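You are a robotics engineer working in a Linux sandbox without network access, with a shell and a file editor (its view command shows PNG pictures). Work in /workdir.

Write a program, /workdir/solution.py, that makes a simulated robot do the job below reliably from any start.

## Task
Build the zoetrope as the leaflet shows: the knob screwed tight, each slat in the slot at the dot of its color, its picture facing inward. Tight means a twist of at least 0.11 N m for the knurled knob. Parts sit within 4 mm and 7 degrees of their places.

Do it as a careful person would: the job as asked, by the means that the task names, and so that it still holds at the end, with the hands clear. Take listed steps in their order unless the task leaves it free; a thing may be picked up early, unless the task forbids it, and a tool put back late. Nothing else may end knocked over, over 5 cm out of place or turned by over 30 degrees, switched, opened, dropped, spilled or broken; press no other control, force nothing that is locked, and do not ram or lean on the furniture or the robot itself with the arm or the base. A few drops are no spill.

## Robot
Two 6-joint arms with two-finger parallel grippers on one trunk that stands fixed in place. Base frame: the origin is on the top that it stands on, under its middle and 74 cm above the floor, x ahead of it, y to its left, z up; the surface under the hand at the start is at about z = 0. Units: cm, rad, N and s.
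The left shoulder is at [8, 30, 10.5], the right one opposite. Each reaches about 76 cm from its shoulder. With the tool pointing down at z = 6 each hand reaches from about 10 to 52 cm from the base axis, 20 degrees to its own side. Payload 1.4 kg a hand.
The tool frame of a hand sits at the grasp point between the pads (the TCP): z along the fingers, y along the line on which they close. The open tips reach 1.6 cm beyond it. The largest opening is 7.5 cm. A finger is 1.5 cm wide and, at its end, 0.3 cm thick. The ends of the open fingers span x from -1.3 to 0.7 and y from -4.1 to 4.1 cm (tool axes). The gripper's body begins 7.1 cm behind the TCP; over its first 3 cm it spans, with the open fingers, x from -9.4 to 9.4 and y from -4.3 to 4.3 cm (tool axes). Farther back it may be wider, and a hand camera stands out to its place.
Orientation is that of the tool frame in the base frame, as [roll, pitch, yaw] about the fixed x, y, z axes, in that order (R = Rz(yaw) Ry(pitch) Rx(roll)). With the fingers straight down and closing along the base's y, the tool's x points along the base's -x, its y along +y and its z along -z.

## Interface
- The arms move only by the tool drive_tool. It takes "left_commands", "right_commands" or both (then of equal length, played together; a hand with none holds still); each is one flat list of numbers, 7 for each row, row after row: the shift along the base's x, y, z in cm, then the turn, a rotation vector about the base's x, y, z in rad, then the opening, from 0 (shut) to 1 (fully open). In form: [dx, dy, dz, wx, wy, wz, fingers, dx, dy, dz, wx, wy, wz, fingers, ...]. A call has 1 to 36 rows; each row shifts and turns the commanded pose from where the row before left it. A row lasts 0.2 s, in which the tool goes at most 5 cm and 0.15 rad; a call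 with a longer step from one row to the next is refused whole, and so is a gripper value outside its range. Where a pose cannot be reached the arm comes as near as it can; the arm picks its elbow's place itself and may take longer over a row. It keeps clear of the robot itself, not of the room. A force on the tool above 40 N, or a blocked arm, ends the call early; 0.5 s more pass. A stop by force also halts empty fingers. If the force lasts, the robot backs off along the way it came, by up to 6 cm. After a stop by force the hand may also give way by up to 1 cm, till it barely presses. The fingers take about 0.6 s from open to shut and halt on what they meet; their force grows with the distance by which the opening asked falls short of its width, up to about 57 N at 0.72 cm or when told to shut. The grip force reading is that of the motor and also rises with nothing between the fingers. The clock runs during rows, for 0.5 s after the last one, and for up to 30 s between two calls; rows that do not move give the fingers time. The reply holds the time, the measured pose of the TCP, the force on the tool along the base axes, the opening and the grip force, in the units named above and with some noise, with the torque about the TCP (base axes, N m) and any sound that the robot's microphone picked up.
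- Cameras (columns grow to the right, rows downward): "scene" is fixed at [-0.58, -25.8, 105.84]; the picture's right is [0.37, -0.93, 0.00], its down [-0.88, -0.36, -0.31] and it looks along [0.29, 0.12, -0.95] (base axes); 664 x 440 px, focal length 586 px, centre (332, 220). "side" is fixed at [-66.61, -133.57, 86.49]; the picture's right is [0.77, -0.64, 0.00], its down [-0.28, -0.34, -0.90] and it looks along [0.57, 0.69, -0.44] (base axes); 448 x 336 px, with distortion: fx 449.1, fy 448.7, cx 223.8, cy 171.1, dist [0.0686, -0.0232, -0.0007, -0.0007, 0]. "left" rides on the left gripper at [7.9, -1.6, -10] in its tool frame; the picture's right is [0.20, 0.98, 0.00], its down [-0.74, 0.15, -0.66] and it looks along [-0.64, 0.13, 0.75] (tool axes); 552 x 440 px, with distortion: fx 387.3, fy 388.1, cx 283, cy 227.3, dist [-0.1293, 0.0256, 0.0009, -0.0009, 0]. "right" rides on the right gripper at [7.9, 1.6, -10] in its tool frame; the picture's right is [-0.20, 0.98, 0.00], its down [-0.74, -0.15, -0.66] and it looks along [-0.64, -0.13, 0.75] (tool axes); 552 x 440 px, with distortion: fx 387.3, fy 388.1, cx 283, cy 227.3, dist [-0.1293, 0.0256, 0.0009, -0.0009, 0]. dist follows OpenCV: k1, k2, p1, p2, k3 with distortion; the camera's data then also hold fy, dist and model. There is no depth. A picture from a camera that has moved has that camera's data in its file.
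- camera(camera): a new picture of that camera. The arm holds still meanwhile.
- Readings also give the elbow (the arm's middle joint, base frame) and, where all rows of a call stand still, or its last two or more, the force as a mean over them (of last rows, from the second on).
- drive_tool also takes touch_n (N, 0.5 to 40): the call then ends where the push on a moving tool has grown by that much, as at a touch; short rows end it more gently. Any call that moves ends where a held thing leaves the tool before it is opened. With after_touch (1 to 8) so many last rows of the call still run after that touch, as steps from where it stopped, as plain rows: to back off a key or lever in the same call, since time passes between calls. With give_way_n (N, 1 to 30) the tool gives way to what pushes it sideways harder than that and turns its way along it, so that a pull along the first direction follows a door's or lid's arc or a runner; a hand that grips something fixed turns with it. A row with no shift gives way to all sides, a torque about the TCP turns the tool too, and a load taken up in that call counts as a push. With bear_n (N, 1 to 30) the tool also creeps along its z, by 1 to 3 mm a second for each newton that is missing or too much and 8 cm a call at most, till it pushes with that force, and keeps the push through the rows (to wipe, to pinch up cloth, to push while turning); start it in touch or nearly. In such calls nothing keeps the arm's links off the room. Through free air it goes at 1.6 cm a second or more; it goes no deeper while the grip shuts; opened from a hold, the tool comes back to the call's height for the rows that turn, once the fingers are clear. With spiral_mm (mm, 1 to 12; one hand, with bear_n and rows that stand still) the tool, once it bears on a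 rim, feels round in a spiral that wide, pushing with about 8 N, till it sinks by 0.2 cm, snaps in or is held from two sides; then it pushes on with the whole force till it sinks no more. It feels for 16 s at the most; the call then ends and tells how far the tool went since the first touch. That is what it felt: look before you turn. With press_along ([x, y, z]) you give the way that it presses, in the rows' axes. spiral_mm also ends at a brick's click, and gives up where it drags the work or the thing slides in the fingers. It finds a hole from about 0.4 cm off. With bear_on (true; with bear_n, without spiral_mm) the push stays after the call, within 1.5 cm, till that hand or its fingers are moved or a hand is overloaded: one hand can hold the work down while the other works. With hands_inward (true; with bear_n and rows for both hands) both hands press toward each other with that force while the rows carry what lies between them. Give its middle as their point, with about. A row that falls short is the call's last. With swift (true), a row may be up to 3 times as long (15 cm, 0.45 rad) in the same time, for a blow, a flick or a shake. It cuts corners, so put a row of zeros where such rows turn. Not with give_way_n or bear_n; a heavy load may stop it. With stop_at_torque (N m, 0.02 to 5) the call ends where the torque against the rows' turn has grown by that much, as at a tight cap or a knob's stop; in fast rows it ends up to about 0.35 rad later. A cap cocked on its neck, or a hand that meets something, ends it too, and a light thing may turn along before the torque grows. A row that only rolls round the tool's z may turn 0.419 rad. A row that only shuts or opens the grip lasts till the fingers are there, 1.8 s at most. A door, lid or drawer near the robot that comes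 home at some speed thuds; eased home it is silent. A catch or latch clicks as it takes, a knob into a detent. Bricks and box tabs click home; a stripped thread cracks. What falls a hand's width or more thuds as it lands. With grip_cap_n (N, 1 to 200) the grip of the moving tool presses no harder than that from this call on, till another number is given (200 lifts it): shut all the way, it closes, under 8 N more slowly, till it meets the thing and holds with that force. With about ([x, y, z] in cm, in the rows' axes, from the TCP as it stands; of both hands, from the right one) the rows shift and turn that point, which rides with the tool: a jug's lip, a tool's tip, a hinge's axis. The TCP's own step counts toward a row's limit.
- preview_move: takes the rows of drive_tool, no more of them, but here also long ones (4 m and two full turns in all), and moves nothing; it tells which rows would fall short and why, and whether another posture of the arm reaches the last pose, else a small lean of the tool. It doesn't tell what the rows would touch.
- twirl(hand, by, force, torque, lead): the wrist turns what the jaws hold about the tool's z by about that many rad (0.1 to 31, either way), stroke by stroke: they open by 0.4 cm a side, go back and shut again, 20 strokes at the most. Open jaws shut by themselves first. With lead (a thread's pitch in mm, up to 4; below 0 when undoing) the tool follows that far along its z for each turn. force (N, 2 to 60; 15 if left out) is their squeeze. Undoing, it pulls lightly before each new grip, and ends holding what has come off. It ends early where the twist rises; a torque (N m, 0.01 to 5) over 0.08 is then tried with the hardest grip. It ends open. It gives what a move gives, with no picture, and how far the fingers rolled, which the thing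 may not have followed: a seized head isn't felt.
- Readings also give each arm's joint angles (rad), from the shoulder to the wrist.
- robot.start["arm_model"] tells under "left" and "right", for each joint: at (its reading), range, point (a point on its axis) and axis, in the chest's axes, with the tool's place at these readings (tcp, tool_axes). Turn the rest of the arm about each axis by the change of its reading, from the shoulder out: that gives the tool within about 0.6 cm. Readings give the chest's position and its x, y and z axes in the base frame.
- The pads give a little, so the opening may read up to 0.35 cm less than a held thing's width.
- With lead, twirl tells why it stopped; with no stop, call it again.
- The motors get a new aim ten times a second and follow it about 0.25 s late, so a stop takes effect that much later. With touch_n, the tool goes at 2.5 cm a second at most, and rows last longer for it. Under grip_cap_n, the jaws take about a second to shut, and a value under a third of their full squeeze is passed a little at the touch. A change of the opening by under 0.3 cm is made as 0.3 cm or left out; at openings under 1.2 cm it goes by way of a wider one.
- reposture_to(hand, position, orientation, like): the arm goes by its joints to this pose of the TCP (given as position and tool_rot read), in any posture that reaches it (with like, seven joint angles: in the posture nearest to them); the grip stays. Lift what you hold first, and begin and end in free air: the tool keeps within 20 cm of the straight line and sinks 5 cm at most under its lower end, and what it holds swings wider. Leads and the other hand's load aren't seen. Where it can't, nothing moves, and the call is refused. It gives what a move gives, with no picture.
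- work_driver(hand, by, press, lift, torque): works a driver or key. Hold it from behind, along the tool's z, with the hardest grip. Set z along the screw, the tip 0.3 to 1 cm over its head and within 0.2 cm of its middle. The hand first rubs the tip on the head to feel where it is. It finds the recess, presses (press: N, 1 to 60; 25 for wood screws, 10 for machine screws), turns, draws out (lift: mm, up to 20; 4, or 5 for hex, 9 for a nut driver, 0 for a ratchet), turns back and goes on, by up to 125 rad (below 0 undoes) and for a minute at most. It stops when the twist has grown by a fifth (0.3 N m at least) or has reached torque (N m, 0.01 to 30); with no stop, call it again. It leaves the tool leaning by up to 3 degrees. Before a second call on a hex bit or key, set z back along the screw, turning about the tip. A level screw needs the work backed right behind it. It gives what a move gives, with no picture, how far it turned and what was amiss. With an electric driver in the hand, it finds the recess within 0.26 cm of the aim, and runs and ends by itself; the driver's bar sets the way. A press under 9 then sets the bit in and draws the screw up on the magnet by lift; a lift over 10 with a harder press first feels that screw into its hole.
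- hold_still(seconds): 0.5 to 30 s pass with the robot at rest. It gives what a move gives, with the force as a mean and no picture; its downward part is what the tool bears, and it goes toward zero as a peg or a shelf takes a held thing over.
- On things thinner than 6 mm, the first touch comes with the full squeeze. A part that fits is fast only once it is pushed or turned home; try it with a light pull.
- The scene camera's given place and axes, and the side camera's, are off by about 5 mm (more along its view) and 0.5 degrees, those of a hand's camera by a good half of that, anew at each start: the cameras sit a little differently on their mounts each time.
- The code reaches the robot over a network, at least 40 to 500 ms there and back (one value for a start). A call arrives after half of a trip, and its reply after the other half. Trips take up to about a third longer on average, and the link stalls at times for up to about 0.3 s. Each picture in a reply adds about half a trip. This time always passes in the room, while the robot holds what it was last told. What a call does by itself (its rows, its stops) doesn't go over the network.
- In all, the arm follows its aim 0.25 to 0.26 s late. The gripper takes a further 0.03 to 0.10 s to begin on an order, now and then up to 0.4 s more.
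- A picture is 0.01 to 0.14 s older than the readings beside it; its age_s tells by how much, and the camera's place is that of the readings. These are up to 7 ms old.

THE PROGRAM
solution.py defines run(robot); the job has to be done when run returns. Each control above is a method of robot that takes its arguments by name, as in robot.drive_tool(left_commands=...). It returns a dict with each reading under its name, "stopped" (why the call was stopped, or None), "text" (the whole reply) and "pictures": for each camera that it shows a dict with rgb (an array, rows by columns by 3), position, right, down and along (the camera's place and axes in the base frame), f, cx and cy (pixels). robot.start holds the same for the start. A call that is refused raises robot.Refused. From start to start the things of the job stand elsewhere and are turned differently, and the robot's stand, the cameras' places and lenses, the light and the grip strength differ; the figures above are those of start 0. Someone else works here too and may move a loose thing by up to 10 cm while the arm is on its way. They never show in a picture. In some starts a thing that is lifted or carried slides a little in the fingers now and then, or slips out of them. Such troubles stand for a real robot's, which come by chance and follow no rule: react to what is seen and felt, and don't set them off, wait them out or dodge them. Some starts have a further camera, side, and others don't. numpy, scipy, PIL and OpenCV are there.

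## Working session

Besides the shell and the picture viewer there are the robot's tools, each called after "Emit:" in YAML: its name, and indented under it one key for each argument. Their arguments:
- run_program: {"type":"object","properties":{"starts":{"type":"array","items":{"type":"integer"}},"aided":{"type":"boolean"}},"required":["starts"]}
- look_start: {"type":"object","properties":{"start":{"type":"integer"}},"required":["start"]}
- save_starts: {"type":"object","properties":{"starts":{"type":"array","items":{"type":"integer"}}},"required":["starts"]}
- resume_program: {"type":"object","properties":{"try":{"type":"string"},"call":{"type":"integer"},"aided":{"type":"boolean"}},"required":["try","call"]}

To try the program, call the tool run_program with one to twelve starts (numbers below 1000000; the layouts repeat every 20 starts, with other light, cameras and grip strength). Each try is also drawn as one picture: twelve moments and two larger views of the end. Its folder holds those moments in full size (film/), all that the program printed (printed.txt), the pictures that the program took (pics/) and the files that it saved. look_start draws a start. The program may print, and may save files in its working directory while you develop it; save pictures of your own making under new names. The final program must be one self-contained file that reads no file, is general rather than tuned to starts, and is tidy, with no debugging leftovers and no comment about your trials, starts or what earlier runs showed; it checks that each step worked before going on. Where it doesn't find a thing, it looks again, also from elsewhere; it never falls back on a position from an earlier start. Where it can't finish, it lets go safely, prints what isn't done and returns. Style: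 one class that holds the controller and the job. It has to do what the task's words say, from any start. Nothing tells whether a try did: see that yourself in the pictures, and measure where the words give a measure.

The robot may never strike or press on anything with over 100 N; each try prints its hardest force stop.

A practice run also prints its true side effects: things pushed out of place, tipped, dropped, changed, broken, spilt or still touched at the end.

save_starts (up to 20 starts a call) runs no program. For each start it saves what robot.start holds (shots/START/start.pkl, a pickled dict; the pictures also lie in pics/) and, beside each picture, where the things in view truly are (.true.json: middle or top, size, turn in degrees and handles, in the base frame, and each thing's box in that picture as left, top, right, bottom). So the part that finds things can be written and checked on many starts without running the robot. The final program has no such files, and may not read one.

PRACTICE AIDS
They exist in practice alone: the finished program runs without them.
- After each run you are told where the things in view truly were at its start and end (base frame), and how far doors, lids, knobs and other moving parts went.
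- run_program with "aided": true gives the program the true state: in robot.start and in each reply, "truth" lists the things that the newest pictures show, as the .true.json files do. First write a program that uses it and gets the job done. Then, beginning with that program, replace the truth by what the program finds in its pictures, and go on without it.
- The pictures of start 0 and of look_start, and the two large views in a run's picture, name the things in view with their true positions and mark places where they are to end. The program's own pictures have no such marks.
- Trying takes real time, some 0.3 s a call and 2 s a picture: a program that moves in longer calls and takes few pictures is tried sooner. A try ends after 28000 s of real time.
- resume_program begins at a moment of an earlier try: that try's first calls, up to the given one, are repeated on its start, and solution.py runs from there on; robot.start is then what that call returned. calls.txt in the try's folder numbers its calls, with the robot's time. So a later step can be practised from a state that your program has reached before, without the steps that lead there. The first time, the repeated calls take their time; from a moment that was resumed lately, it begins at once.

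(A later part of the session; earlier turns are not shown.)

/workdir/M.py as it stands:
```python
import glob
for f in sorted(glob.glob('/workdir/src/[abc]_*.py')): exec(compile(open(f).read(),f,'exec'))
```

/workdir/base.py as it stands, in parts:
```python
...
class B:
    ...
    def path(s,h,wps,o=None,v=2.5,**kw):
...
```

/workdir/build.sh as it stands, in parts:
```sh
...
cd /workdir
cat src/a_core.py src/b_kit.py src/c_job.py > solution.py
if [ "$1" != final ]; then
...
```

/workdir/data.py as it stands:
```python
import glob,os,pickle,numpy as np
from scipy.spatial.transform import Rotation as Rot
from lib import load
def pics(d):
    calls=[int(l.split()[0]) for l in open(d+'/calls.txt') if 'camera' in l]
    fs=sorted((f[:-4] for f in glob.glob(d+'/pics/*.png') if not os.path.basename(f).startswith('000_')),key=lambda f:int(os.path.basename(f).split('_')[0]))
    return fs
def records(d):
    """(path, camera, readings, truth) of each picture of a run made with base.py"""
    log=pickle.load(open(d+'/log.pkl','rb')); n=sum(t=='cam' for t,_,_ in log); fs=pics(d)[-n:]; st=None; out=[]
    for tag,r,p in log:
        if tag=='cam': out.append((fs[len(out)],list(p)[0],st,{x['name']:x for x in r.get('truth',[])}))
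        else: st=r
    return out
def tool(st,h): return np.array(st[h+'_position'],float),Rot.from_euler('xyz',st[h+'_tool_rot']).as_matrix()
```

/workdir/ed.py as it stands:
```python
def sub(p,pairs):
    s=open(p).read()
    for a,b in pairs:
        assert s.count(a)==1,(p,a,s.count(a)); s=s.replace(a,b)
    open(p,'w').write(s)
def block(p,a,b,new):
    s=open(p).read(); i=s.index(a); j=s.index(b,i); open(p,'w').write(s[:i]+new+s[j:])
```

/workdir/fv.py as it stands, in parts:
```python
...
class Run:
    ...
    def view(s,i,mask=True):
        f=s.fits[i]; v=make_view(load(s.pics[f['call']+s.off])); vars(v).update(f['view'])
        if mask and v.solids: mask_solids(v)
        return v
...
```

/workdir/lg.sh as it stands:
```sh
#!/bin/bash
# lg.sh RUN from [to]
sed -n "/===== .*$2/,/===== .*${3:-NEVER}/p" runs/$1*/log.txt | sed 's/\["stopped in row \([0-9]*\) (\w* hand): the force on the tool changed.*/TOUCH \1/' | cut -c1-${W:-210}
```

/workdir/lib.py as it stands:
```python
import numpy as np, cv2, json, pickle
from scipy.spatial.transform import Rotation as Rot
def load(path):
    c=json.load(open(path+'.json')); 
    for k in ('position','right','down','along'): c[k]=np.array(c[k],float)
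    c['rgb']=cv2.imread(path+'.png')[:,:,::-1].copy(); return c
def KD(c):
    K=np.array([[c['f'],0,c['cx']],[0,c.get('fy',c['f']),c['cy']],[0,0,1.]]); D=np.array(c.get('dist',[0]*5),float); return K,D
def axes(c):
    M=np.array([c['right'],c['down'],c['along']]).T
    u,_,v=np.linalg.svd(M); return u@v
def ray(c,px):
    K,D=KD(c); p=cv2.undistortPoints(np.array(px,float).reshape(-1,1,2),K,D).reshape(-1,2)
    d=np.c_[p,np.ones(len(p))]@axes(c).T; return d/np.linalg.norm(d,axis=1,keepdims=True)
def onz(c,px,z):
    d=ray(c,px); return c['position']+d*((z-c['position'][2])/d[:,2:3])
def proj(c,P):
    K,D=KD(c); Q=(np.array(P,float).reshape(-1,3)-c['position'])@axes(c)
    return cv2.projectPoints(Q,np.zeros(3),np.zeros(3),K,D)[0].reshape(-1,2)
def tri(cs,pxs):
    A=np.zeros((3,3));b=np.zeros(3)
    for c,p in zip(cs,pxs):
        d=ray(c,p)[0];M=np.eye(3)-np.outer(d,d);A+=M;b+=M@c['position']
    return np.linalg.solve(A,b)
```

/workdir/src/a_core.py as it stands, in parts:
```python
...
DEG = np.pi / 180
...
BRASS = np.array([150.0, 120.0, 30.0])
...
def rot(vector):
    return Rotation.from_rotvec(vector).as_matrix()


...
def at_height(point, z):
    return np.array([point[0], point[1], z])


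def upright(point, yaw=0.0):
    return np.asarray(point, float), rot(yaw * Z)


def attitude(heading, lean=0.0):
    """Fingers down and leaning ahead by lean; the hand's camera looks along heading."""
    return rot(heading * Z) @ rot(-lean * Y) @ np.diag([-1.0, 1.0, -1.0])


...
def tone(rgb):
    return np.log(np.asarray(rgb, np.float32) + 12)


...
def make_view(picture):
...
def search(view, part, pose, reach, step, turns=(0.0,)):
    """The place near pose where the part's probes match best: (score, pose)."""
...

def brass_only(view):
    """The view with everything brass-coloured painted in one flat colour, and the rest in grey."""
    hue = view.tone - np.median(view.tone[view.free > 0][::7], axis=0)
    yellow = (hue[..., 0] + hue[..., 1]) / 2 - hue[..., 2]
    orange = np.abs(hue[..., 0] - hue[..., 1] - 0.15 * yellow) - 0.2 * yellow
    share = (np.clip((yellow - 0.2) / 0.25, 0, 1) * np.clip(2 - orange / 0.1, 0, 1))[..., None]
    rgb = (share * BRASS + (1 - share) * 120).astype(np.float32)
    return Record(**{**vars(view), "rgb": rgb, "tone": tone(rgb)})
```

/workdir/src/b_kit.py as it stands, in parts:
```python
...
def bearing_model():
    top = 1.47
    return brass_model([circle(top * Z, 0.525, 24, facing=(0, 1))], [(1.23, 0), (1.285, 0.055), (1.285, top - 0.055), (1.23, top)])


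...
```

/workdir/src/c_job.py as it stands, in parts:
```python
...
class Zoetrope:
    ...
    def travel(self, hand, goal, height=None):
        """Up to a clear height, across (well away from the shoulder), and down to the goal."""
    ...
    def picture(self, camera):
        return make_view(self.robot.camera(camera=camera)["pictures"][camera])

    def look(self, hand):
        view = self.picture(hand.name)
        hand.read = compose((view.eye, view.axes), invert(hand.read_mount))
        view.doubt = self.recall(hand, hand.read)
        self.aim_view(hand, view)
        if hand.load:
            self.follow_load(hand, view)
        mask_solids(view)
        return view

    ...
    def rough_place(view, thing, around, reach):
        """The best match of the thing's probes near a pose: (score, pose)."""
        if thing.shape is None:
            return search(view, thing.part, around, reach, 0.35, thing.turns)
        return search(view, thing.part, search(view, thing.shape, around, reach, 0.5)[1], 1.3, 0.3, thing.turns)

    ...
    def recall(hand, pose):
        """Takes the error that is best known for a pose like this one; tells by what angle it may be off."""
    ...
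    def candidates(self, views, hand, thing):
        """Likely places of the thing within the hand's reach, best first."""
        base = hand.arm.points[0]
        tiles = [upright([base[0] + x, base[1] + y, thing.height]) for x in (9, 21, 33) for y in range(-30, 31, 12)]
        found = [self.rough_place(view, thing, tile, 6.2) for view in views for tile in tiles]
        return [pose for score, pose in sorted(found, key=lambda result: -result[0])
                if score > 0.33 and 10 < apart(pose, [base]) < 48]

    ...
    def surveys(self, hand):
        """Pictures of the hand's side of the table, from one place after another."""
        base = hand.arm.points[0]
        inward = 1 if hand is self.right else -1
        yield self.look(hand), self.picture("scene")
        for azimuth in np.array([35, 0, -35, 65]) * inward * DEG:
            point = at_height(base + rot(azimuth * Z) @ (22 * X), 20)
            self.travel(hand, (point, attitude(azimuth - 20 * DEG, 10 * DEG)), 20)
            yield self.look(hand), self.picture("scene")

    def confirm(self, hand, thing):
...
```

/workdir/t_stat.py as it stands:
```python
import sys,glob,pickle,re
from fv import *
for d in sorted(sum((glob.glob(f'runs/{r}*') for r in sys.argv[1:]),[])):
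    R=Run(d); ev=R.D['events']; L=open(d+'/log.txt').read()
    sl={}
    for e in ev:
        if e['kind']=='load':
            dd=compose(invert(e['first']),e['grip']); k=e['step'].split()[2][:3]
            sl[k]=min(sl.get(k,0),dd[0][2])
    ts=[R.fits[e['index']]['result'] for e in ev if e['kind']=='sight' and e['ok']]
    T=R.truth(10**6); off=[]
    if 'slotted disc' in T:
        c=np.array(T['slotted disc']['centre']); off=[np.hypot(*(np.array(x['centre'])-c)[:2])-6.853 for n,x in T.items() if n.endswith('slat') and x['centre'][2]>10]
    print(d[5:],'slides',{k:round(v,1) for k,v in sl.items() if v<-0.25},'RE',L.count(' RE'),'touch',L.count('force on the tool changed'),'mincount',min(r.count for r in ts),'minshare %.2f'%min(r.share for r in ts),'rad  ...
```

```bash
cd /workdir && W=200 ./lg.sh 021_start276 "mounting the bearing" | head -40; python3 t_stat.py 021; grep -h STANDS runs/021*/log.txt | awk '{a[$4]=a[$4]" "$5} END{for(k in a) print k, a[k]}'
```

```text
[38 t60] ===== mounting the bearing
[41 t70]  r travel<confirm<find 18 d [ 14.1  -34.94  -0.12] p [32.03, -42.77, 13.15] F [-1.4, 0.6, -0.4] o 2.57   
[42 t70]   sight 165 disc True 0.96 451 [ 33.6  -44.86   0.97] yaw -7.2 err [-2.1  1.3  0. ] -0.06 tool [ 31.87 -42.71  13.08] dbt 0.042 
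[43 t74]  r travel<confirm<find 17 d [-13.73  34.44   0.47] p [18.29, -8.04, 13.63] F [-0.9, -0.8, -0.6] o 2.57   
[44 t74]   sight 179 foot True 0.87 182 [20.03 -7.55  0.  ] yaw 0.0 err [-3.9 -2.9 -0.1] -0.59 tool [18.31 -8.03 13.  ] dbt 0.007 
[45 t76]  r home_in<mount<mount_bearing 1 d [ 1.72  0.48 -0.8 ] p [19.97, -7.64, 12.81] F [-1.2, -1.5, -0.6] o 2.57   
[46 t76]   sight 189 foot True 0.95 183 [20.09 -7.35  0.  ] yaw 0.0 err [-3.9 -2.7 -0.1] -0.56 tool [20.04 -7.61 12.25] dbt 0.009 
[49 t83]  r travel<confirm<find 22 d [ -0.5  -39.82   0.24] p [19.38, -47.45, 13.22] F [-1.1, 0.5, 0.0] o 4.78   
[50 t83]   sight 198 bearing True 0.84 56 [ 20.24 -50.31   0.65] yaw -0.0 err [-2.1  1.3  0. ] -0.06 tool [ 19.21 -47.34  13.14] dbt 0.024 
[51 t89]  r travel<surveys<find 24 d [ 4.81 29.95  7.4 ] p [24.25, -17.67, 20.38] F [-0.8, -1.6, -0.9] o 4.78   
[54 t93]  r travel<surveys<find 8 d [  3.71 -12.34  -0.22] p [28.14, -29.92, 20.24] F [0.0, -0.2, 0.3] o 4.78   
[57 t97]  r travel<surveys<find 9 d [ -4.05 -12.71  -0.16] p [23.98, -42.78, 20.01] F [-0.4, 0.2, 1.0] o 4.78   
[60 t103]  r travel<surveys<find 20 d [-8.56 32.66  0.58] p [15.29, -9.91, 20.62] F [-1.1, -0.5, -0.6] o 4.78   
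[62 t103] MISHAP mounting the bearing the bearing was not found
[62 t103] ===== mounting the bearing
[63 t109]  r travel<confirm<find 21 d [ 17.33 -33.2   -7.53] p [32.69, -43.29, 13.01] F [-1.3, 0.9, -0.9] o 4.78   
[64 t109]   sight 206 disc True 0.98 447 [ 33.68 -44.87   0.97] yaw -7.1 err [-2.1  1.6  0.1] -0.05 tool [ 32.51 -43.24  12.95] dbt 0.007 
[65 t114]  r travel<confirm<find 18 d [-14.26  35.1    0.61] p [18.37, -8.11, 13.82] F [0.1, 0.5, -0.5] o 4.78   
[66 t114]   sight 219 foot True 0.87 183 [20.05 -7.54  0.  ] yaw 0.0 err [-3.8 -2.9 -0.1] -0.58 tool [18.36 -8.1  13.21] dbt 0.006 
[67 t116]  r home_in<mount<mount_bearing 1 d [ 1.69  0.57 -1.01] p [19.97, -7.63, 12.75] F [-1.8, -1.6, -0.4] o 4.78   
[68 t116]   sight 233 foot True 0.94 183 [20.11 -7.34  0.  ] yaw 0.0 err [-3.9 -2.7 -0.1] -0.55 tool [20.   -7.62 12.17] dbt 0.005 
[69 t117]  r home_in<mount<mount_bearing 1 d [0.1  0.29 0.03] p [20.15, -7.33, 12.77] F [0.3, -0.4, -0.5] o 4.78   
[70 t117]   sight 243 foot True 0.92 171 [19.97 -7.27  0.  ] yaw 0.0 err [-4.  -2.7 -0.1] -0.55 tool [20.17 -7.31 12.19] dbt 0.005 
[71 t123]  r travel<confirm<find 22 d [  0.07 -40.99   0.31] p [20.26, -48.31, 13.03] F [0.6, 0.6, -0.3] o 4.78   
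[72 t123]   sight 252 bearing True 0.81 54 [ 20.27 -50.13   0.73] yaw -0.0 err [-2.1  1.6  0.1] -0.05 tool [ 20.1  -48.18  12.98] dbt 0.023 
[75 t126]  r travel<confirm<find 1 d [ 0.15 -0.28  0.02] p [20.52, -48.57, 13.12] F [-1.0, 1.8, 0.1] o 4.78   
[76 t126]   sight 254 bearing True 0.79 53 [ 20.34 -50.19   0.58] yaw -0.0 err [-2.1  1.6  0.1] -0.05 tool [ 20.32 -48.44  13.09] dbt 0.023 
[77 t129]  r travel<confirm<find 9 d [15.24 -1.88 -0.09] p [35.73, -50.56, 13.02] F [-1.1, 0.8, 0.3] o 4.78   
[78 t129]   sight 256 bearing False 0.43 29 [ 36.2  -52.21   0.4 ] yaw 0.0 err [-2.1  1.6  0.1] -0.05 tool [ 35.57 -50.48  12.97] dbt 0.020 RE
[79 t135]  r travel<surveys<find 21 d [-11.54  33.09   7.57] p [24.21, -17.43, 20.7] F [-1.2, -0.7, -1.7] o 4.78   
[82 t139]  r travel<surveys<find 9 d [  3.75 -12.56  -0.56] p [27.85, -29.92, 19.96] F [0.0, -0.6, -0.9] o 4.78   
[85 t144]  r travel<confirm<find 15 d [ -9.26 -16.09  -6.88] p [18.74, -45.96, 13.09] F [0.4, 1.2, 0.4] o 4.78   
[86 t144]   sight 262 bearing True 0.88 59 [ 20.04 -50.4    0.67] yaw -0.0 err [-2.1  1.3  0. ] -0.06 tool [ 18.56 -45.88  13.04] dbt 0.024 RE
[87 t147]  r travel<surveys<find 11 d [5.46 3.25 6.96] p [24.14, -42.74, 20.02] F [-0.7, 0.8, -1.0] o 4.78   
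[90 t153]  r travel<surveys<find 20 d [-8.69 32.61  0.59] p [15.55, -10.32, 20.68] F [-1.2, -0.4, -0.2] o 4.78   
[92 t153] MISHAP mounting the bearing the bearing was not found
[92 t153] ===== mounting the bearing
[93 t159]  r travel<confirm<find 21 d [ 17.16 -32.82  -7.58] p [32.79, -43.08, 13.12] F [0.8, -0.9, 0.8] o 4.78   
[94 t159]   sight 272 disc True 0.97 452 [ 33.66 -44.85   0.97] yaw -7.1 err [-2.1  1.7  0.1] -0.06 tool [ 32.62 -43.02  13.04] dbt 0.006 
[95 t165]  r travel<confirm<find 18 d [-14.48  34.96   0.5 ] p [17.93, -8.29, 13.52] F [1.0, 1.5, 1.6] o 4.78   
021_start108 slides {} RE 2 touch 30 mincount 14 minshare 0.75 rad -0.25..0.16 inserts 12
021_start150 slides {'ora': np.float64(-0.4), 'pin': np.float64(-0.4), 'blu': np.float64(-0.9)} RE 8 touch 52 mincount 11 minshare 0.71 rad -0.22..0.19 inserts 23
021_start171 slides {'red': np.float64(-0.3), 'pin': np.float64(-0.3), 'yel': np.float64(-1.2), 'pur': np.float64(-0.3), 'blu': np.float64(-0.3), 'tea': np.float64(-0.7), 'gre': np.float64(-0.6)} RE 5 touch 40 mincount 14 minshare 0.79 rad -0.33..0.17 inserts 18
021_start234 slides {'bro': np.float64(-0.3), 'pin': np.float64(-0.4)} RE 0 touch 30 mincount 16 minshare 0.74 rad -0.30..0.22 inserts 12
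021_start255 slides {'gre': np.float64(-1.3)} RE 3 touch 30 mincount 15 minshare 0.78 rad -0.26..0.18 inserts 12
021_start276 slides {} RE 8 touch 0 mincount 51 minshare 0.76 rad 0.00..0.00 inserts 0
021_start43 slides {'pur': np.float64(-0.4), 'tea': np.float64(-0.4)} RE 3 touch 30 mincount 15 minshare 0.77 rad -0.32..0.20 inserts 12
021_start6 slides {'yel': np.float64(-0.7)} RE 1 touch 56 mincount 17 minshare 0.72 rad -0.24..0.22 inserts 25
orange  0.61 0.63 0.61 0.63 0.62 0.71 0.70
purple  0.68 0.65 0.66 0.71 0.69 0.72 0.72
brown  0.75 0.73 0.73 0.74 0.74 0.74 0.75
red  0.67 0.71 0.66 0.60 0.67 0.69 0.72
yellow  0.55 0.57 0.51 0.47 0.47 0.53 0.57
white  0.77 0.75 0.76 0.79 0.77 0.77 0.78
pink  0.69 0.52 0.74 0.73 0.63 0.51 0.73
green  0.42 0.50 0.42 0.57 0.45 0.51 0.52
teal  0.65 0.60 0.63 0.64 0.59 0.63 0.67
blue  0.57 0.62 0.64 0.62 0.62 0.63 0.68
```

```bash
cd /workdir && ls runs/021_start276/pics | head -80 | tr '\n' ' '; cat fv.py
```

```text
000_left.json 000_left.png 000_right.json 000_right.png 000_scene.json 000_scene.png 000_side.json 000_side.png 002_left.json 002_left.png 005_right.json 005_right.png 006_left.json 006_left.png 007_scene.json 007_scene.png 010_left.json 010_left.png 012_left.json 012_left.png 014_left.json 014_left.png 017_left.json 017_left.png 018_left.json 018_left.png 021_right.json 021_right.png 022_scene.json 022_scene.png 024_right.json 024_right.png 027_right.json 027_right.png 029_right.json 029_right.png 032_right.json 032_right.png 034_right.json 034_right.png 036_right.json 036_right.png 047_right.json 047_right.png 048_right.json 048_right.png 049_scene.json 049_scene.png 052_right.json 052_right.png 054_right.json 054_right.png 057_right.json 057_right.png 058_right.json 058_right.png 059_scene.json 059_scene.png 062_right.json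 062_right.png 065_right.json 065_right.png 066_scene.json 066_scene.png 068_right.json 068_right.png 069_scene.json 069_scene.png 071_right.json 071_right.png 072_scene.json 072_scene.png 075_right.json 075_right.png 076_scene.json 076_scene.png 078_right.json 078_right.png 081_right.json 081_right.png """fv.py RUN fit,fit,.. [scale] [cols] [crop]"""
import sys,glob,pickle,os
import M
from M import *
from lib import load
from draw import overlay,sheet
np.set_printoptions(precision=2,suppress=True,linewidth=200)
def rundir(r): return r if os.path.isdir(str(r)) else sorted(glob.glob(f'/workdir/runs/{r}*'))[0]
class Run:
    def __init__(s,r):
        s.d=rundir(r); D=pickle.load(open(s.d+'/fits.pkl','rb')); s.fits=D['fits']; s.truths=D['truths']; s.D=D
        fs=sorted((f[:-4] for f in glob.glob(s.d+'/pics/*.png') if not os.path.basename(f).startswith('000_')),key=lambda f:int(os.path.basename(f).split('_')[0]))
        calls=D.get('shots') or [int(l.split()[0]) for l in open(s.d+'/calls.txt') if 'camera' in l]; s.pics=dict(zip(calls[::-1],fs[::-1]))
        s.off=D.get('offset',0)
    def view(s,i,mask=True):
        f=s.fits[i]; v=make_view(load(s.pics[f['call']+s.off])); vars(v).update(f['view'])
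        if mask and v.solids: mask_solids(v)
        return v
    def truth(s,call):
        T={}
        for c,t in s.truths:
            if c<=call: T.update({x['name']:x for x in t})
        return T
if __name__=='__main__':
    R=Run(sys.argv[1]); sc=float(sys.argv[3]) if len(sys.argv)>3 else 1.5; cols=int(sys.argv[4]) if len(sys.argv)>4 else 2
    crop=tuple(map(int,sys.argv[5].split('x'))) if len(sys.argv)>5 else None
    sheet('v/a.png',[overlay(M,R.view(int(i)),R.fits[int(i)]['part'],R.fits[int(i)]['result'].pose,sc,crop,text=f'fit {i}') for i in sys.argv[2].split(',')],cols)
```

```bash
cd /workdir && python3 -c "
import cv2,numpy as np
d='runs/021_start276/pics/'
ims=[cv2.imread(d+f) for f in ('058_right.png','059_scene.png','068_right.png','071_right.png')]
ims=[cv2.copyMakeBorder(i,0,0,0,664-i.shape[1],0) for i in ims]
cv2.imwrite('v/a.png',np.vstack([np.hstack(ims[:2]),np.hstack(ims[2:])]))"
```

```text
(no output)
```

View /workdir/v/a.png

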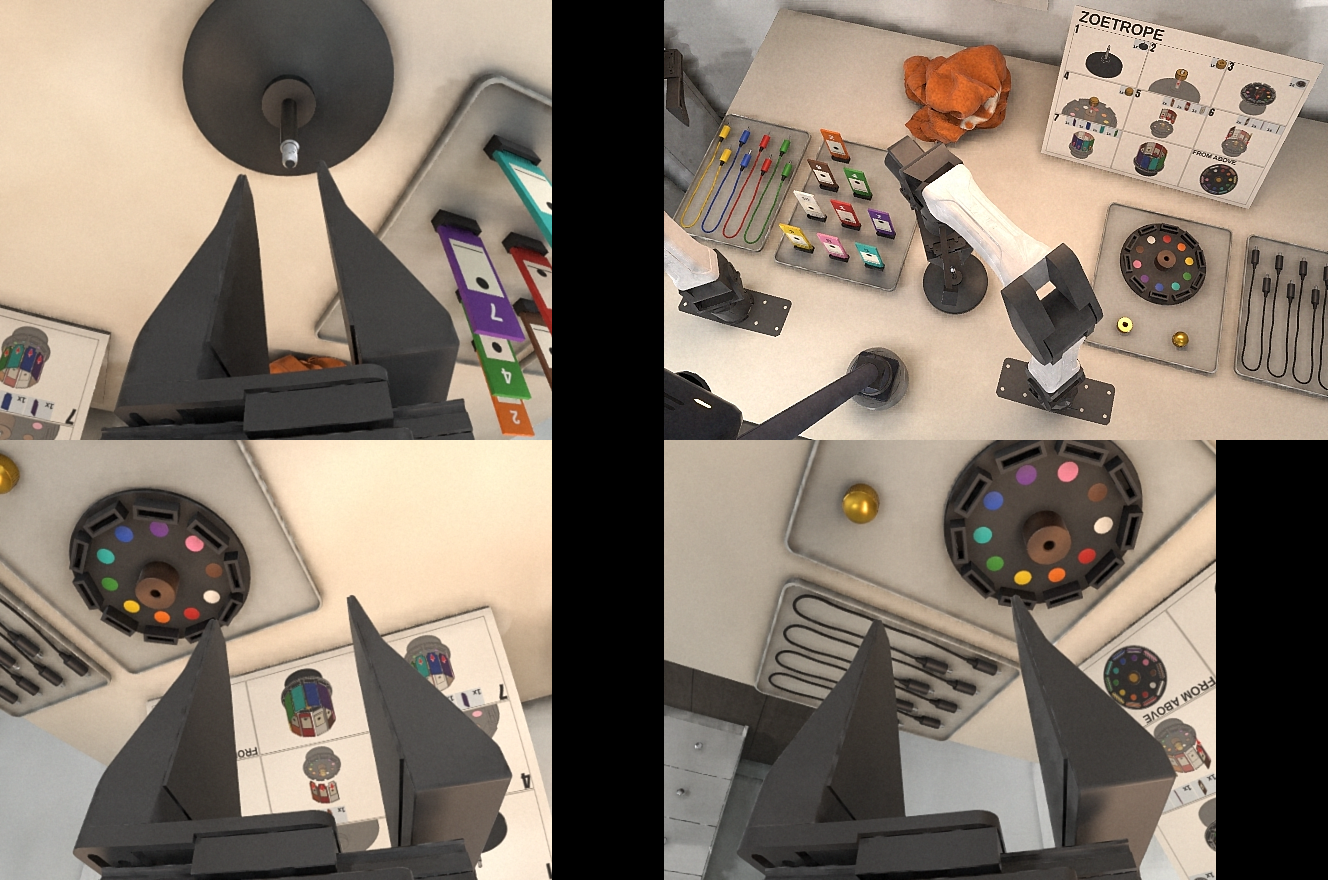

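```bash
cd /workdir && cat M.py lib.py t_coarse.py; ls shots | tr '\n' ' '; python3 -c "
import cv2,numpy as np
i=cv2.imread('runs/021_start276/pics/059_scene.png')[:,:,::-1]
for c in range(3): print(i[316:335:2,452:471:2,c])
print(i[300,440])"
```

```text
import glob
for f in sorted(glob.glob('/workdir/src/[abc]_*.py')): exec(compile(open(f).read(),f,'exec'))
import numpy as np, cv2, json, pickle
from scipy.spatial.transform import Rotation as Rot
def load(path):
    c=json.load(open(path+'.json')); 
    for k in ('position','right','down','along'): c[k]=np.array(c[k],float)
    c['rgb']=cv2.imread(path+'.png')[:,:,::-1].copy(); return c
def KD(c):
    K=np.array([[c['f'],0,c['cx']],[0,c.get('fy',c['f']),c['cy']],[0,0,1.]]); D=np.array(c.get('dist',[0]*5),float); return K,D
def axes(c):
    M=np.array([c['right'],c['down'],c['along']]).T
    u,_,v=np.linalg.svd(M); return u@v
def ray(c,px):
    K,D=KD(c); p=cv2.undistortPoints(np.array(px,float).reshape(-1,1,2),K,D).reshape(-1,2)
    d=np.c_[p,np.ones(len(p))]@axes(c).T; return d/np.linalg.norm(d,axis=1,keepdims=True)
def onz(c,px,z):
    d=ray(c,px); return c['position']+d*((z-c['position'][2])/d[:,2:3])
def proj(c,P):
    K,D=KD(c); Q=(np.array(P,float).reshape(-1,3)-c['position'])@axes(c)
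    return cv2.projectPoints(Q,np.zeros(3),np.zeros(3),K,D)[0].reshape(-1,2)
def tri(cs,pxs):
    A=np.zeros((3,3));b=np.zeros(3)
    for c,p in zip(cs,pxs):
        d=ray(c,p)[0];M=np.eye(3)-np.outer(d,d);A+=M;b+=M@c['position']
    return np.linalg.solve(A,b)
from M import *
import M,pickle,json,time,sys
from data import records,tool as rtool
from lib import load
np.set_printoptions(precision=2,suppress=True,linewidth=200)
def wide(view,part,z,step,turns=(0.,),tile=7.):
    res=[search(view,part,upright([x,y,z]),tile,step,turns) for x in (17,31,45) for y in np.arange(-56,43,14)]
    return sorted(res,key=lambda r:-r[0])
def traypose(T):
    c=np.mean([x['centre'] for n,x in T.items() if 'slat' in n],0)-np.mean(TRAY_SOCKETS,0); return c
items=[]
for s in range(20):
    T={}
    for f in glob.glob(f'shots/{s}/pics/*.true.json'):
        for x in json.load(open(f))['things']: T[x['name']]=x
    items.append((s,make_view(load(f'shots/{s}/pics/000_scene')),T))
for s in range(1,7):
    f,c,st,t=records(f'runs/007_start{s}')[0]; items.append((100+s,make_view(load(f)),items[s][2]))
for s,v,T in items:
    out=f'{s:3d}'
    for name,part,z,step,turns,tp in(('foot',foot_model(),0,.7,(0,),T['zoetrope foot']['centre']),('disc',disc_outline(),.97,.7,(0,),T['slotted disc']['centre']),
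        ('tray',tray_model(range(10)),.4,.4,np.array([-4,0,4])*DEG,traypose(T)),('brass',bearing_model(),.4,.4,(0,),T['brass bearing']['centre'])):
        t=time.time(); r=wide(v,part,z,step,turns); d=[np.linalg.norm((x[1][0]-tp)[:2]) for x in r]
        if name=='brass': d=[min(a,np.linalg.norm((x[1][0]-T['knurled knob']['centre'])[:2])) for a,x in zip(d,r)]
        good=[(x[0],e) for x,e in zip(r,d) if e<2.5]; bad=[x for x,e in zip(r,d) if e>=2.5]
        out+=f' | {name} '+(f'{good[0][0]:.2f} d{good[0][1]:.1f}' if good else '---- ----')+f' x{bad[0][0]:.2f}@{bad[0][1][0][0]:3.0f},{bad[0][1][0][1]:3.0f} {time.time()-t:.1f}s'
    print(out)
0 1 10 11 12 13 14 15 16 17 18 19 2 3 4 5 6 7 8 9 [[182 178 174 171 168 178 178 183 181 189]
 [172 168  99 255 255 255 231 173 186 186]
 [167 126 255 255 255 255 255 255 180 179]
 [175 255 254 255  43 210 255 255 157 185]
 [167 255 255 172  33  57 255 255 201 182]
 [119 243 255 255  45  47 255 255 210 171]
 [148  68 255 255 255 255 255 255 149 171]
 [132 103  66 255 255 255 255  99 161 170]
 [156 136 125  75  59  46 108 131 156 167]
 [163 142 119 118 121 126 117 141 157 169]]
[[156 156 152 148 139 149 156 163 161 168]
 [149 142  80 255 255 255 213 156 163 161]
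 [141  97 252 255 255 253 253 239 155 157]
 [154 250 250 255  21 188 255 254 130 159]
 [142 255 252 142   0  27 255 255 172 158]
 [ 95 222 250 255  21  23 255 252 182 148]
 [127  37 255 249 255 255 254 255 121 147]
 [113  76  32 252 255 255 253  76 141 149]
 [137 118 106  47  30  25  88 114 136 143]
 [143 120 104 102 106 110 102 122 141 150]]
[[136 136 130 116  98 119 135 144 142 146]
 [131 113  29 190 178 182 151 124 142 143]
 [123  46 164 172 169 169 166 170 127 135]
 [129 170 152 178   0 114 171 164  88 140]
 [115 171 147  59   0   0 181 156 117 137]
 [ 72 141 139 158   0   0 156 145 126 130]
 [109   0 157 134 141 136 134 158  81 131]
 [100  57   0 157 139 139 162  26 120 129]
 [118 102  84  16   0   0  63  98 119 127]
 [126 105  87  89  93 100  90 110 123 130]]
[194 171 153]
```

```bash
cd /workdir && ls runs | tr '\n' ' '; cat > /tmp/e2.py <<'EOF'
import sys; sys.path.insert(0,'/workdir')
from ed import *
sub('src/a_core.py',[('''    share = (np.clip((yellow - 0.2) / 0.25, 0, 1) * np.clip(2 - orange / 0.1, 0, 1))[..., None]
''','''    glare = (view.rgb[..., :2].min(2) > 243) & (view.rgb[..., 2] < 205)
    share = np.maximum(np.clip((yellow - 0.2) / 0.25, 0, 1) * np.clip(2 - orange / 0.1, 0, 1), glare)[..., None]
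''')])
EOF
python3 /tmp/e2.py; cat > t_br2.py <<'EOF'
from fv import *
import json
items=[]
for s in range(20):
    T={}
    for f in glob.glob(f'shots/{s}/pics/*.true.json'):
        for x in json.load(open(f))['things']: T[x['name']]=x
    items.append((f's{s}',f'shots/{s}/pics/000_scene',T))
seen=set()
for d in sorted(glob.glob('runs/01[3-9]*')+glob.glob('runs/02*')):
    if d.split('_')[1] in seen or not os.path.exists(d+'/fits.pkl'): continue
    seen.add(d.split('_')[1])
    D=pickle.load(open(d+'/fits.pkl','rb'))
    T={}
    for c,t in D['truths']:
        if c<40: T.update({x['name']:x for x in t})
    fs=sorted(glob.glob(d+'/pics/*_scene.png'))
    if len(fs)>2 and 'brass bearing' in T: items.append((d[5:],fs[2][:-4],T))
part=bearing_model()
for n,f,T in items:
    v=make_view(load(f)); out=f'{n:14s}'
    for vv in (v,brass_only(v)):
        r=[search(vv,part,upright([x,y,.4]),3.2,.35) for x in np.arange(14,45,6) for y in np.arange(-63,4,6)]
        def sc(name):
            if name not in T: return -1
            return max([s for s,p in r if np.linalg.norm((p[0]-T[name]['centre'])[:2])<2.5]+[0])
        bad=sorted([(s,p) for s,p in r if all(np.linalg.norm((p[0]-T[k]['centre'])[:2])>3 for k in ('brass bearing','knurled knob') if k in T)],key=lambda x:-x[0])
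        out+=f' | b {sc("brass bearing"):.2f} k {sc("knurled knob"):.2f} x {bad[0][0]:.2f}@{bad[0][1][0][0]:3.0f},{bad[0][1][0][1]:3.0f}'
    print(out)
EOF
python3 t_br2.py
```

```text
002_start0 003_start0 004_start0 005_start0 006_start0 007_start1 007_start2 007_start3 007_start4 007_start5 007_start6 008_start0 009_start0 010_start0 010_start1 010_start2 010_start4 011_start1 011_start2 011_start4 012_start1 012_start4 013_start1 013_start4 013_start6 014_start6 015_start108 015_start129 015_start150 015_start171 015_start20 015_start43 015_start65 015_start87 016_start171 016_start20 016_start43 017_start108 017_start129 017_start150 017_start171 017_start192 017_start213 017_start65 017_start87 018_start65 019_start192 019_start65 020_start150 020_start192 021_start108 021_start150 021_start171 021_start234 021_start255 021_start276 021_start43 021_start6 s0             | b 0.86 k 0.75 x 0.17@ 34,-47 | b 0.86 k 0.86 x 0.75@ 34,-46
s1             | b 0.83 k 0.82 x 0.15@ 43,  3 | b 0.86 k 0.86 x 0.74@ 40,-55
s2             | b 0.75 k 0.77 x 0.22@ 41,-53 | b 0.86 k 0.86 x 0.84@ 41,-53
s3             | b 0.71 k 0.65 x 0.14@ 41,-47 | b 0.86 k 0.86 x 0.79@ 41,-46
s4             | b 0.81 k 0.72 x 0.16@ 33,-48 | b 0.86 k 0.86 x 0.76@ 33,-48
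s5             | b 0.44 k 0.71 x 0.13@ 40,-53 | b 0.86 k 0.86 x 0.82@ 40,-53
s6             | b 0.00 k 0.52 x 0.02@ 34,-34 | b 0.00 k 0.77 x 0.00@ 11,-66
s7             | b 0.75 k 0.75 x 0.16@ 35,-48 | b 0.86 k 0.86 x 0.77@ 35,-48
s8             | b 0.74 k 0.71 x 0.21@ 38,-51 | b 0.85 k 0.86 x 0.81@ 38,-51
s9             | b 0.72 k 0.74 x 0.07@ 36,-37 | b 0.86 k 0.86 x 0.14@ 38,-42
s10            | b 0.80 k 0.00 x 0.01@ 32,-37 | b 0.86 k 0.00 x 0.00@ 11,-66
s11            | b 0.83 k 0.68 x 0.14@ 41,-52 | b 0.86 k 0.86 x 0.81@ 41,-52
s12            | b 0.84 k 0.80 x 0.23@ 33,-47 | b 0.86 k 0.86 x 0.76@ 34,-47
s13            | b 0.81 k 0.72 x 0.15@ 40,-46 | b 0.86 k 0.86 x 0.80@ 40,-47
s14            | b 0.59 k 0.78 x 0.22@ 35,-51 | b 0.67 k 0.86 x 0.77@ 34,-50
s15            | b 0.00 k 0.75 x 0.23@ 41,-56 | b 0.00 k 0.86 x 0.81@ 41,-55
s16            | b 0.69 k 0.69 x 0.17@ 35,-49 | b 0.86 k 0.86 x 0.81@ 35,-49
s17            | b 0.23 k 0.73 x 0.22@ 36,-53 | b 0.86 k 0.86 x 0.79@ 36,-52
s18            | b 0.81 k 0.66 x 0.15@ 40,-51 | b 0.86 k 0.86 x 0.78@ 40,-51
s19            | b 0.25 k 0.80 x 0.23@ 36,-49 | b 0.85 k 0.86 x 0.75@ 36,-49
013_start1     | b 0.62 k 0.84 x 0.15@ 43,-53 | b 0.86 k 0.86 x 0.03@ 39,-56
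013_start4     | b 0.00 k 0.78 x 0.06@ 38,  5 | b 0.00 k 0.86 x 0.00@ 47,  5
013_start6     | b 0.84 k 0.00 x 0.23@ 34,-44 | b 0.86 k 0.00 x 0.78@ 34,-44
017_start192   | b 0.00 k 0.57 x 0.16@ 33,-50 | b 0.00 k 0.83 x 0.54@ 33,-49
017_start213   | b 0.00 k 0.78 x 0.05@ 43,  6 | b 0.00 k 0.86 x 0.00@ 11,-66
021_start234   | b 0.00 k 0.58 x 0.24@ 36,-48 | b 0.00 k 0.75 x 0.00@ 33,-45
021_start255   | b 0.81 k 0.00 x 0.24@ 40,-56 | b 0.86 k 0.00 x 0.76@ 40,-55
021_start276   | b 0.00 k 0.79 x 0.12@ 43,  6 | b 0.00 k 0.86 x 0.01@ 47,  6
```

```bash
cd /workdir && cat > /tmp/e2.py <<'EOF'
import sys; sys.path.insert(0,'/workdir')
from ed import *
s=open('src/a_core.py').read()
i=s.index('def brass_only(view):')
s=s[:i]+'''def repainted(view, rgb):
    return Record(**{**vars(view), "rgb": rgb.astype(np.float32), "tone": tone(rgb)})


def without_glare(view):
    """The view with brass in its own colour also where a lamp's reflection washes it out."""
    glare = (view.rgb[..., :2].min(2) > 243) & (view.rgb[..., 2] < 205)
    return repainted(view, cv2.GaussianBlur(np.where(glare[..., None], BRASS, view.rgb), (0, 0), 0.8))


def brass_only(view):
    """The view with everything brass-coloured painted in one flat colour, and the rest in grey."""
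    hue = without_glare(view).tone - np.median(view.tone[view.free > 0][::7], axis=0)
    yellow = (hue[..., 0] + hue[..., 1]) / 2 - hue[..., 2]
    orange = np.abs(hue[..., 0] - hue[..., 1] - 0.15 * yellow) - 0.2 * yellow
    share = (np.clip((yellow - 0.2) / 0.25, 0, 1) * np.clip(2 - orange / 0.1, 0, 1))[..., None]
    return repainted(view, share * BRASS + (1 - share) * 120)
'''
open('src/a_core.py','w').write(s)
EOF
python3 /tmp/e2.py; sed -i 's/for vv in (v,brass_only(v))/for vv in (v,without_glare(v))/' t_br2.py; python3 t_br2.py | cut -c1-120; cat > /tmp/g.py <<'EOF'
import glob,cv2,numpy as np
# share of hand pictures' pixels that count as glare
res=[]
for d in sorted(glob.glob('/workdir/runs/01[5-7]*')+glob.glob('/workdir/runs/021*')):
    m=[]
    for f in sorted(glob.glob(d+'/pics/*_right.png'))[:40]:
        i=cv2.imread(f)[:,:,::-1]; m.append((((i[...,:2].min(2)>243)&(i[...,2]<205)).sum(),f))
    res.append(max(m))
for r in sorted(res)[-8:]: print(r)
EOF
python3 /tmp/g.py
```

```text
s0             | b 0.86 k 0.75 x 0.17@ 34,-47 | b 0.86 k 0.75 x 0.17@ 34,-47
s1             | b 0.83 k 0.82 x 0.15@ 43,  3 | b 0.83 k 0.82 x 0.15@ 43,  3
s2             | b 0.75 k 0.77 x 0.22@ 41,-53 | b 0.75 k 0.77 x 0.22@ 41,-53
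s3             | b 0.71 k 0.65 x 0.14@ 41,-47 | b 0.71 k 0.65 x 0.14@ 41,-47
s4             | b 0.81 k 0.72 x 0.16@ 33,-48 | b 0.81 k 0.78 x 0.16@ 33,-48
s5             | b 0.44 k 0.71 x 0.13@ 40,-53 | b 0.67 k 0.73 x 0.13@ 40,-53
s6             | b 0.00 k 0.52 x 0.02@ 34,-34 | b 0.00 k 0.52 x 0.02@ 34,-34
s7             | b 0.75 k 0.75 x 0.16@ 35,-48 | b 0.75 k 0.74 x 0.16@ 35,-48
s8             | b 0.74 k 0.71 x 0.21@ 38,-51 | b 0.74 k 0.74 x 0.21@ 38,-51
s9             | b 0.72 k 0.74 x 0.07@ 36,-37 | b 0.72 k 0.74 x 0.07@ 36,-37
s10            | b 0.80 k 0.00 x 0.01@ 32,-37 | b 0.80 k 0.00 x 0.01@ 32,-37
s11            | b 0.83 k 0.68 x 0.14@ 41,-52 | b 0.83 k 0.68 x 0.14@ 41,-52
s12            | b 0.84 k 0.80 x 0.23@ 33,-47 | b 0.84 k 0.80 x 0.23@ 33,-47
s13            | b 0.81 k 0.72 x 0.15@ 40,-46 | b 0.81 k 0.76 x 0.15@ 40,-46
s14            | b 0.59 k 0.78 x 0.22@ 35,-51 | b 0.59 k 0.78 x 0.22@ 35,-51
s15            | b 0.00 k 0.75 x 0.23@ 41,-56 | b 0.00 k 0.75 x 0.23@ 41,-56
s16            | b 0.69 k 0.69 x 0.17@ 35,-49 | b 0.69 k 0.74 x 0.17@ 35,-49
s17            | b 0.23 k 0.73 x 0.22@ 36,-53 | b 0.82 k 0.74 x 0.22@ 36,-53
s18            | b 0.81 k 0.66 x 0.15@ 40,-51 | b 0.81 k 0.72 x 0.15@ 40,-51
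s19            | b 0.25 k 0.80 x 0.23@ 36,-49 | b 0.40 k 0.81 x 0.23@ 36,-49
013_start1     | b 0.62 k 0.84 x 0.15@ 43,-53 | b 0.62 k 0.84 x 0.15@ 43,-53
013_start4     | b 0.00 k 0.78 x 0.06@ 38,  5 | b 0.00 k 0.80 x 0.06@ 38,  5
013_start6     | b 0.84 k 0.00 x 0.23@ 34,-44 | b 0.84 k 0.00 x 0.23@ 34,-44
017_start192   | b 0.00 k 0.57 x 0.16@ 33,-50 | b 0.00 k 0.57 x 0.16@ 33,-50
017_start213   | b 0.00 k 0.78 x 0.05@ 43,  6 | b 0.00 k 0.78 x 0.05@ 43,  6
021_start234   | b 0.00 k 0.58 x 0.24@ 36,-48 | b 0.00 k 0.58 x 0.24@ 36,-48
021_start255   | b 0.81 k 0.00 x 0.24@ 40,-56 | b 0.81 k 0.00 x 0.24@ 40,-56
021_start276   | b 0.00 k 0.79 x 0.12@ 43,  6 | b 0.00 k 0.80 x 0.12@ 43,  6
(np.int64(77), '/workdir/runs/016_start171/pics/078_right.png')
(np.int64(84), '/workdir/runs/021_start234/pics/128_right.png')
(np.int64(88), '/workdir/runs/021_start255/pics/084_right.png')
(np.int64(100), '/workdir/runs/021_start108/pics/086_right.png')
(np.int64(162), '/workdir/runs/016_start20/pics/124_right.png')
(np.int64(165), '/workdir/runs/017_start213/pics/085_right.png')
(np.int64(220), '/workdir/runs/017_start65/pics/090_right.png')
(np.int64(357), '/workdir/runs/017_start129/pics/056_right.png')
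```

```bash
cd /workdir && cat > /tmp/e3.py <<'EOF'
import sys; sys.path.insert(0,'/workdir')
from ed import *
p='src/c_job.py'
sub(p,[('''        for azimuth in np.array([35, 0, -35, 65]) * inward * DEG:
            point = at_height(base + rot(azimuth * Z) @ (22 * X), 20)
            self.travel(hand, (point, attitude(azimuth - 20 * DEG, 10 * DEG)), 20)
            yield self.look(hand), self.picture("scene")
''','''        for aside, lean in ((60 * DEG, 0), (20 * DEG, 10 * DEG)):
            for azimuth in np.array([35, 0, -35, 65]) * inward * DEG:
                point = at_height(base + rot(azimuth * Z) @ (22 * X), 20)
                self.travel(hand, (point, attitude(azimuth - aside, lean)), 20)
                yield self.look(hand), self.picture("scene")
'''),
('''        tiles = [upright([base[0] + x, base[1] + y, thing.height]) for x in (9, 21, 33) for y in range(-30, 31, 12)]
        found = [self.rough_place(view, thing, tile, 6.2) for view in views for tile in tiles]
''','''        half = 3 if thing.brass else 6
        tiles = [upright([base[0] + x, base[1] + y, thing.height])
                 for x in range(3 + half, 39, 2 * half) for y in range(half - 36, 36, 2 * half)]
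        found = [self.rough_place(view, thing, tile, half + 0.2) for view in views for tile in tiles]
'''),
('''        view.doubt = self.recall(hand, hand.read)
''','''        view.doubt = self.recall(hand, hand.read)
'''),
('''        if thing.shape is None:
            return search(view, thing.part, around, reach, 0.35, thing.turns)
''','''        if thing.shape is None:
            return search(view, thing.part, around, reach, 0.35, thing.turns)
'''),
('''        base = hand.arm.points[0]
        half = 3''','''        base = hand.arm.points[0]
        views = [without_glare(view) if thing.brass else view for view in views]
        half = 3'''),
])
EOF
python3 /tmp/e3.py; W=175 ./lg.sh 021_start6 "yellow" "purple" | grep -v "sight" | sed -n 8,50p
```

```text
[295 t579]  l rise<release<bring_round 2 d [0.   0.   3.85] p [20.92, -0.63, 18.43] F [0.2, 2.1, -1.8] o 2.1   
[297 t583]  l travel<reach_slat<bring_round 15 d [ 6.31 -5.08 -0.08] p [27.61, -5.71, 18.18] F [0.8, -1.1, 1.1] o 2.8   
[299 t586]  l home_in<reach_slat<bring_round 2 d [-0.33 -0.14 -4.08] p [27.28, -5.76, 14.13] F [2.6, -2.1, 0.1] o 2.8 {'touch_n': 12}  
[301 t588]  l home_in<reach_slat<bring_round 1 d [-0.09 -0.16  0.04] p [27.2, -5.97, 14.05] F [-1.5, 2.2, -0.9] o 2.8 {'touch_n': 12}  
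[303 t590]  l home_in<reach_slat<bring_round 1 d [-0.15 -0.06  0.06] p [26.97, -5.96, 14.06] F [1.5, -0.4, 0.5] o 2.8 {'touch_n': 12}  
[305 t592]  l fingers<grasp<bring_round 3 d [0. 0. 0.] p [27.0, -6.06, 14.18] F [0.8, -1.6, 0.2] o 0.31   
[306 t595]  l drag<drag_towards<bring_round 15 d [-6.09  5.32  0.15] p [21.01, -0.7, 14.35] F [0.7, 2.4, -1.1] o 0.31   
[307 t597]  l fingers<release<bring_round 3 d [0. 0. 0.] p [20.94, -0.7, 14.33] F [0.2, -0.7, 0.3] o 2.1 {'grip_cap_n': 200}  
[308 t598]  l rise<release<bring_round 2 d [0.   0.   3.91] p [20.85, -0.58, 18.15] F [-0.8, 2.6, -0.9] o 2.1   
[310 t604]  l travel<reach_slat<take_slat 20 d [-1.14 27.11 -5.12] p [19.67, 26.43, 13.29] F [-0.9, -1.1, 0.7] o 3.61   
[312 t606]  l home_in<reach_slat<take_slat 2 d [ 0.02  0.31 -4.45] p [19.51, 26.76, 8.86] F [1.2, 0.1, 0.4] o 3.61 {'touch_n': 12}  
[314 t608]  l home_in<reach_slat<take_slat 1 d [ 0.17 -0.04  0.01] p [19.62, 26.75, 8.71] F [0.0, 0.1, 1.1] o 3.61 {'touch_n': 12}  
[316 t610]  l fingers<grasp<take 3 d [0. 0. 0.] p [19.64, 26.75, 8.69] F [0.5, 0.0, 0.2] o 0.31   
[317 t612]  l take_slat<mount_slat<f 4 d [0.  0.  2.2] p [19.65, 26.7, 10.88] F [-0.3, -0.1, -0.4] o 0.31   
[318 t616]  l travel<insert_slat<mount_slat 21 d [  6.94 -27.01   6.65] p [26.67, -0.35, 17.59] F [1.1, -0.8, 0.7] o 0.31   
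[319 t616]   load 1524 pic 319 slat p [26.71 -0.42  8.81] d [-0.05  0.04 -0.23] [0.2 0.5 0.1] share 0.82 58
[320 t618]  l home_in<insert_slat<mount_slat 1 d [-0.83 -0.76 -0.84] p [25.89, -1.08, 16.74] F [1.9, -0.9, 1.6] o 0.31   
[321 t618]   load 1543 pic 321 slat p [26.03 -1.29  7.89] d [-0.05 -0.04 -0.23] [-0.6  0.5  0.2] share 0.82 58
[322 t620]  l home_in<insert_slat<mount_slat 1 d [-1.11 -1.19 -0.53] p [24.7, -2.23, 16.24] F [-0.5, 1.5, -0.9] o 0.31   
[323 t620]   load 1564 pic 323 slat p [24.83 -2.32  6.91] d [-0.05 -0.02 -0.7 ] [-0.1  0.5 -0.1] share 0.56 40
[324 t622]  l insert_slat<mount_slat<f 7 d [ 0.    0.   -2.57] p [24.86, -2.27, 15.97] F [-0.2, 1.3, 0.7] o 0.31 {'touch_n': 8} TOUCH 4
[325 t622]   load 1580 pic 325 slat p [25.05 -2.43  6.63] d [-0.05 -0.02 -0.7 ] [-0.1  0.5 -0.1] share 0.47 33
[326 t623]  l rise<insert_slat<mount_slat 1 d [0.   0.   0.75] p [24.94, -2.3, 16.62] F [-1.5, 1.1, -1.0] o 0.31   
[327 t624]  l home_in<insert_slat<mount_slat 1 d [-0.08  0.12  0.09] p [24.93, -2.22, 16.71] F [1.3, -1.9, -0.3] o 0.31   
[328 t624]   load 1601 pic 328 slat p [25.1 -2.3  7.4] d [-0.02 -0.03 -0.67] [-0.3  0.2 -0.3] share 0.51 37
[329 t626]  l home_in<insert_slat<mount_slat 1 d [ 0.03 -0.08 -0.04] p [24.84, -2.21, 16.73] F [0.1, 0.4, -0.1] o 0.31   
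[330 t626]   load 1619 pic 330 slat p [24.91 -2.33  7.77] d [-0.04 -0.02 -0.3 ] [-0.1  0.4 -0.3] share 0.52 37
[331 t627]  l home_in<insert_slat<mount_slat 1 d [ 0.17 -0.07 -0.43] p [24.94, -2.17, 16.22] F [0.4, -1.4, 0.5] o 0.31   
[332 t627]   load 1639 pic 332 slat p [25.03 -2.31  7.26] d [-0.04 -0.02 -0.3 ] [-0.1  0.4 -0.3] share 0.47 34
[333 t629]  l home_in<insert_slat<mount_slat 1 d [ 0.04 -0.11  0.09] p [25.05, -2.34, 16.41] F [-0.2, 1.9, -1.0] o 0.31   
[334 t629]   load 1658 pic 334 slat p [25.26 -2.49  7.45] d [-0.04 -0.02 -0.3 ] [-0.1  0.4 -0.3] share 0.44 32
[335 t630]  l home_in<insert_slat<mount_slat 1 d [-0.14  0.01 -0.12] p [24.98, -2.36, 16.31] F [0.6, 1.7, 0.2] o 0.31   
[336 t630]   load 1676 pic 336 slat p [25.14 -2.42  7.35] d [-0.04  0.02 -0.32] [ 0.   0.5 -0.1] share 0.55 39
[337 t632]  l insert_slat<mount_slat<f 7 d [ 0.    0.   -2.57] p [25.01, -2.46, 15.9] F [0.2, 1.0, -0.1] o 0.31 {'touch_n': 8} TOUCH 4
[338 t632]   load 1696 pic 338 slat p [25.18 -2.56  6.96] d [-0.04  0.02 -0.32] [ 0.   0.5 -0.1] share 0.35 25
[339 t634]  l rise<insert_slat<mount_slat 1 d [0.   0.   0.43] p [24.92, -2.47, 16.31] F [-0.3, 1.3, -1.4] o 0.31   
[340 t635]  l home_in<insert_slat<mount_slat 1 d [-0.17  0.06  0.04] p [24.7, -2.41, 16.27] F [0.8, -0.9, 0.5] o 0.31   
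[341 t635]   load 1715 pic 341 slat p [24.72 -2.53  7.32] d [-0.04  0.02 -0.32] [ 0.   0.5 -0.1] share 0.42 30
[342 t636]  l home_in<insert_slat<mount_slat 1 d [ 0.34 -0.03  0.05] p [24.92, -2.32, 16.37] F [0.2, -2.8, 1.1] o 0.31   
[343 t636]   load 1733 pic 343 slat p [25.   -2.45  7.4 ] d [-0.04  0.02 -0.32] [ 0.   0.5 -0.1] share 0.45 32
[344 t638]  l home_in<insert_slat<mount_slat 1 d [ 0.19 -0.1  -0.05] p [25.08, -2.42, 16.37] F [0.1, 1.0, -0.2] o 0.31   
[345 t638]   load 1752 pic 345 slat p [25.21 -2.52  7.4 ] d [-0.04  0.02 -0.32] [ 0.   0.5 -0.1] share 0.32 23
[346 t640]  l insert_slat<mount_slat<f 7 d [ 0.    0.   -2.57] p [25.19, -2.53, 16.02] F [-0.4, 0.6, 0.0] o 0.31 {'touch_n': 8} TOUCH 4
```

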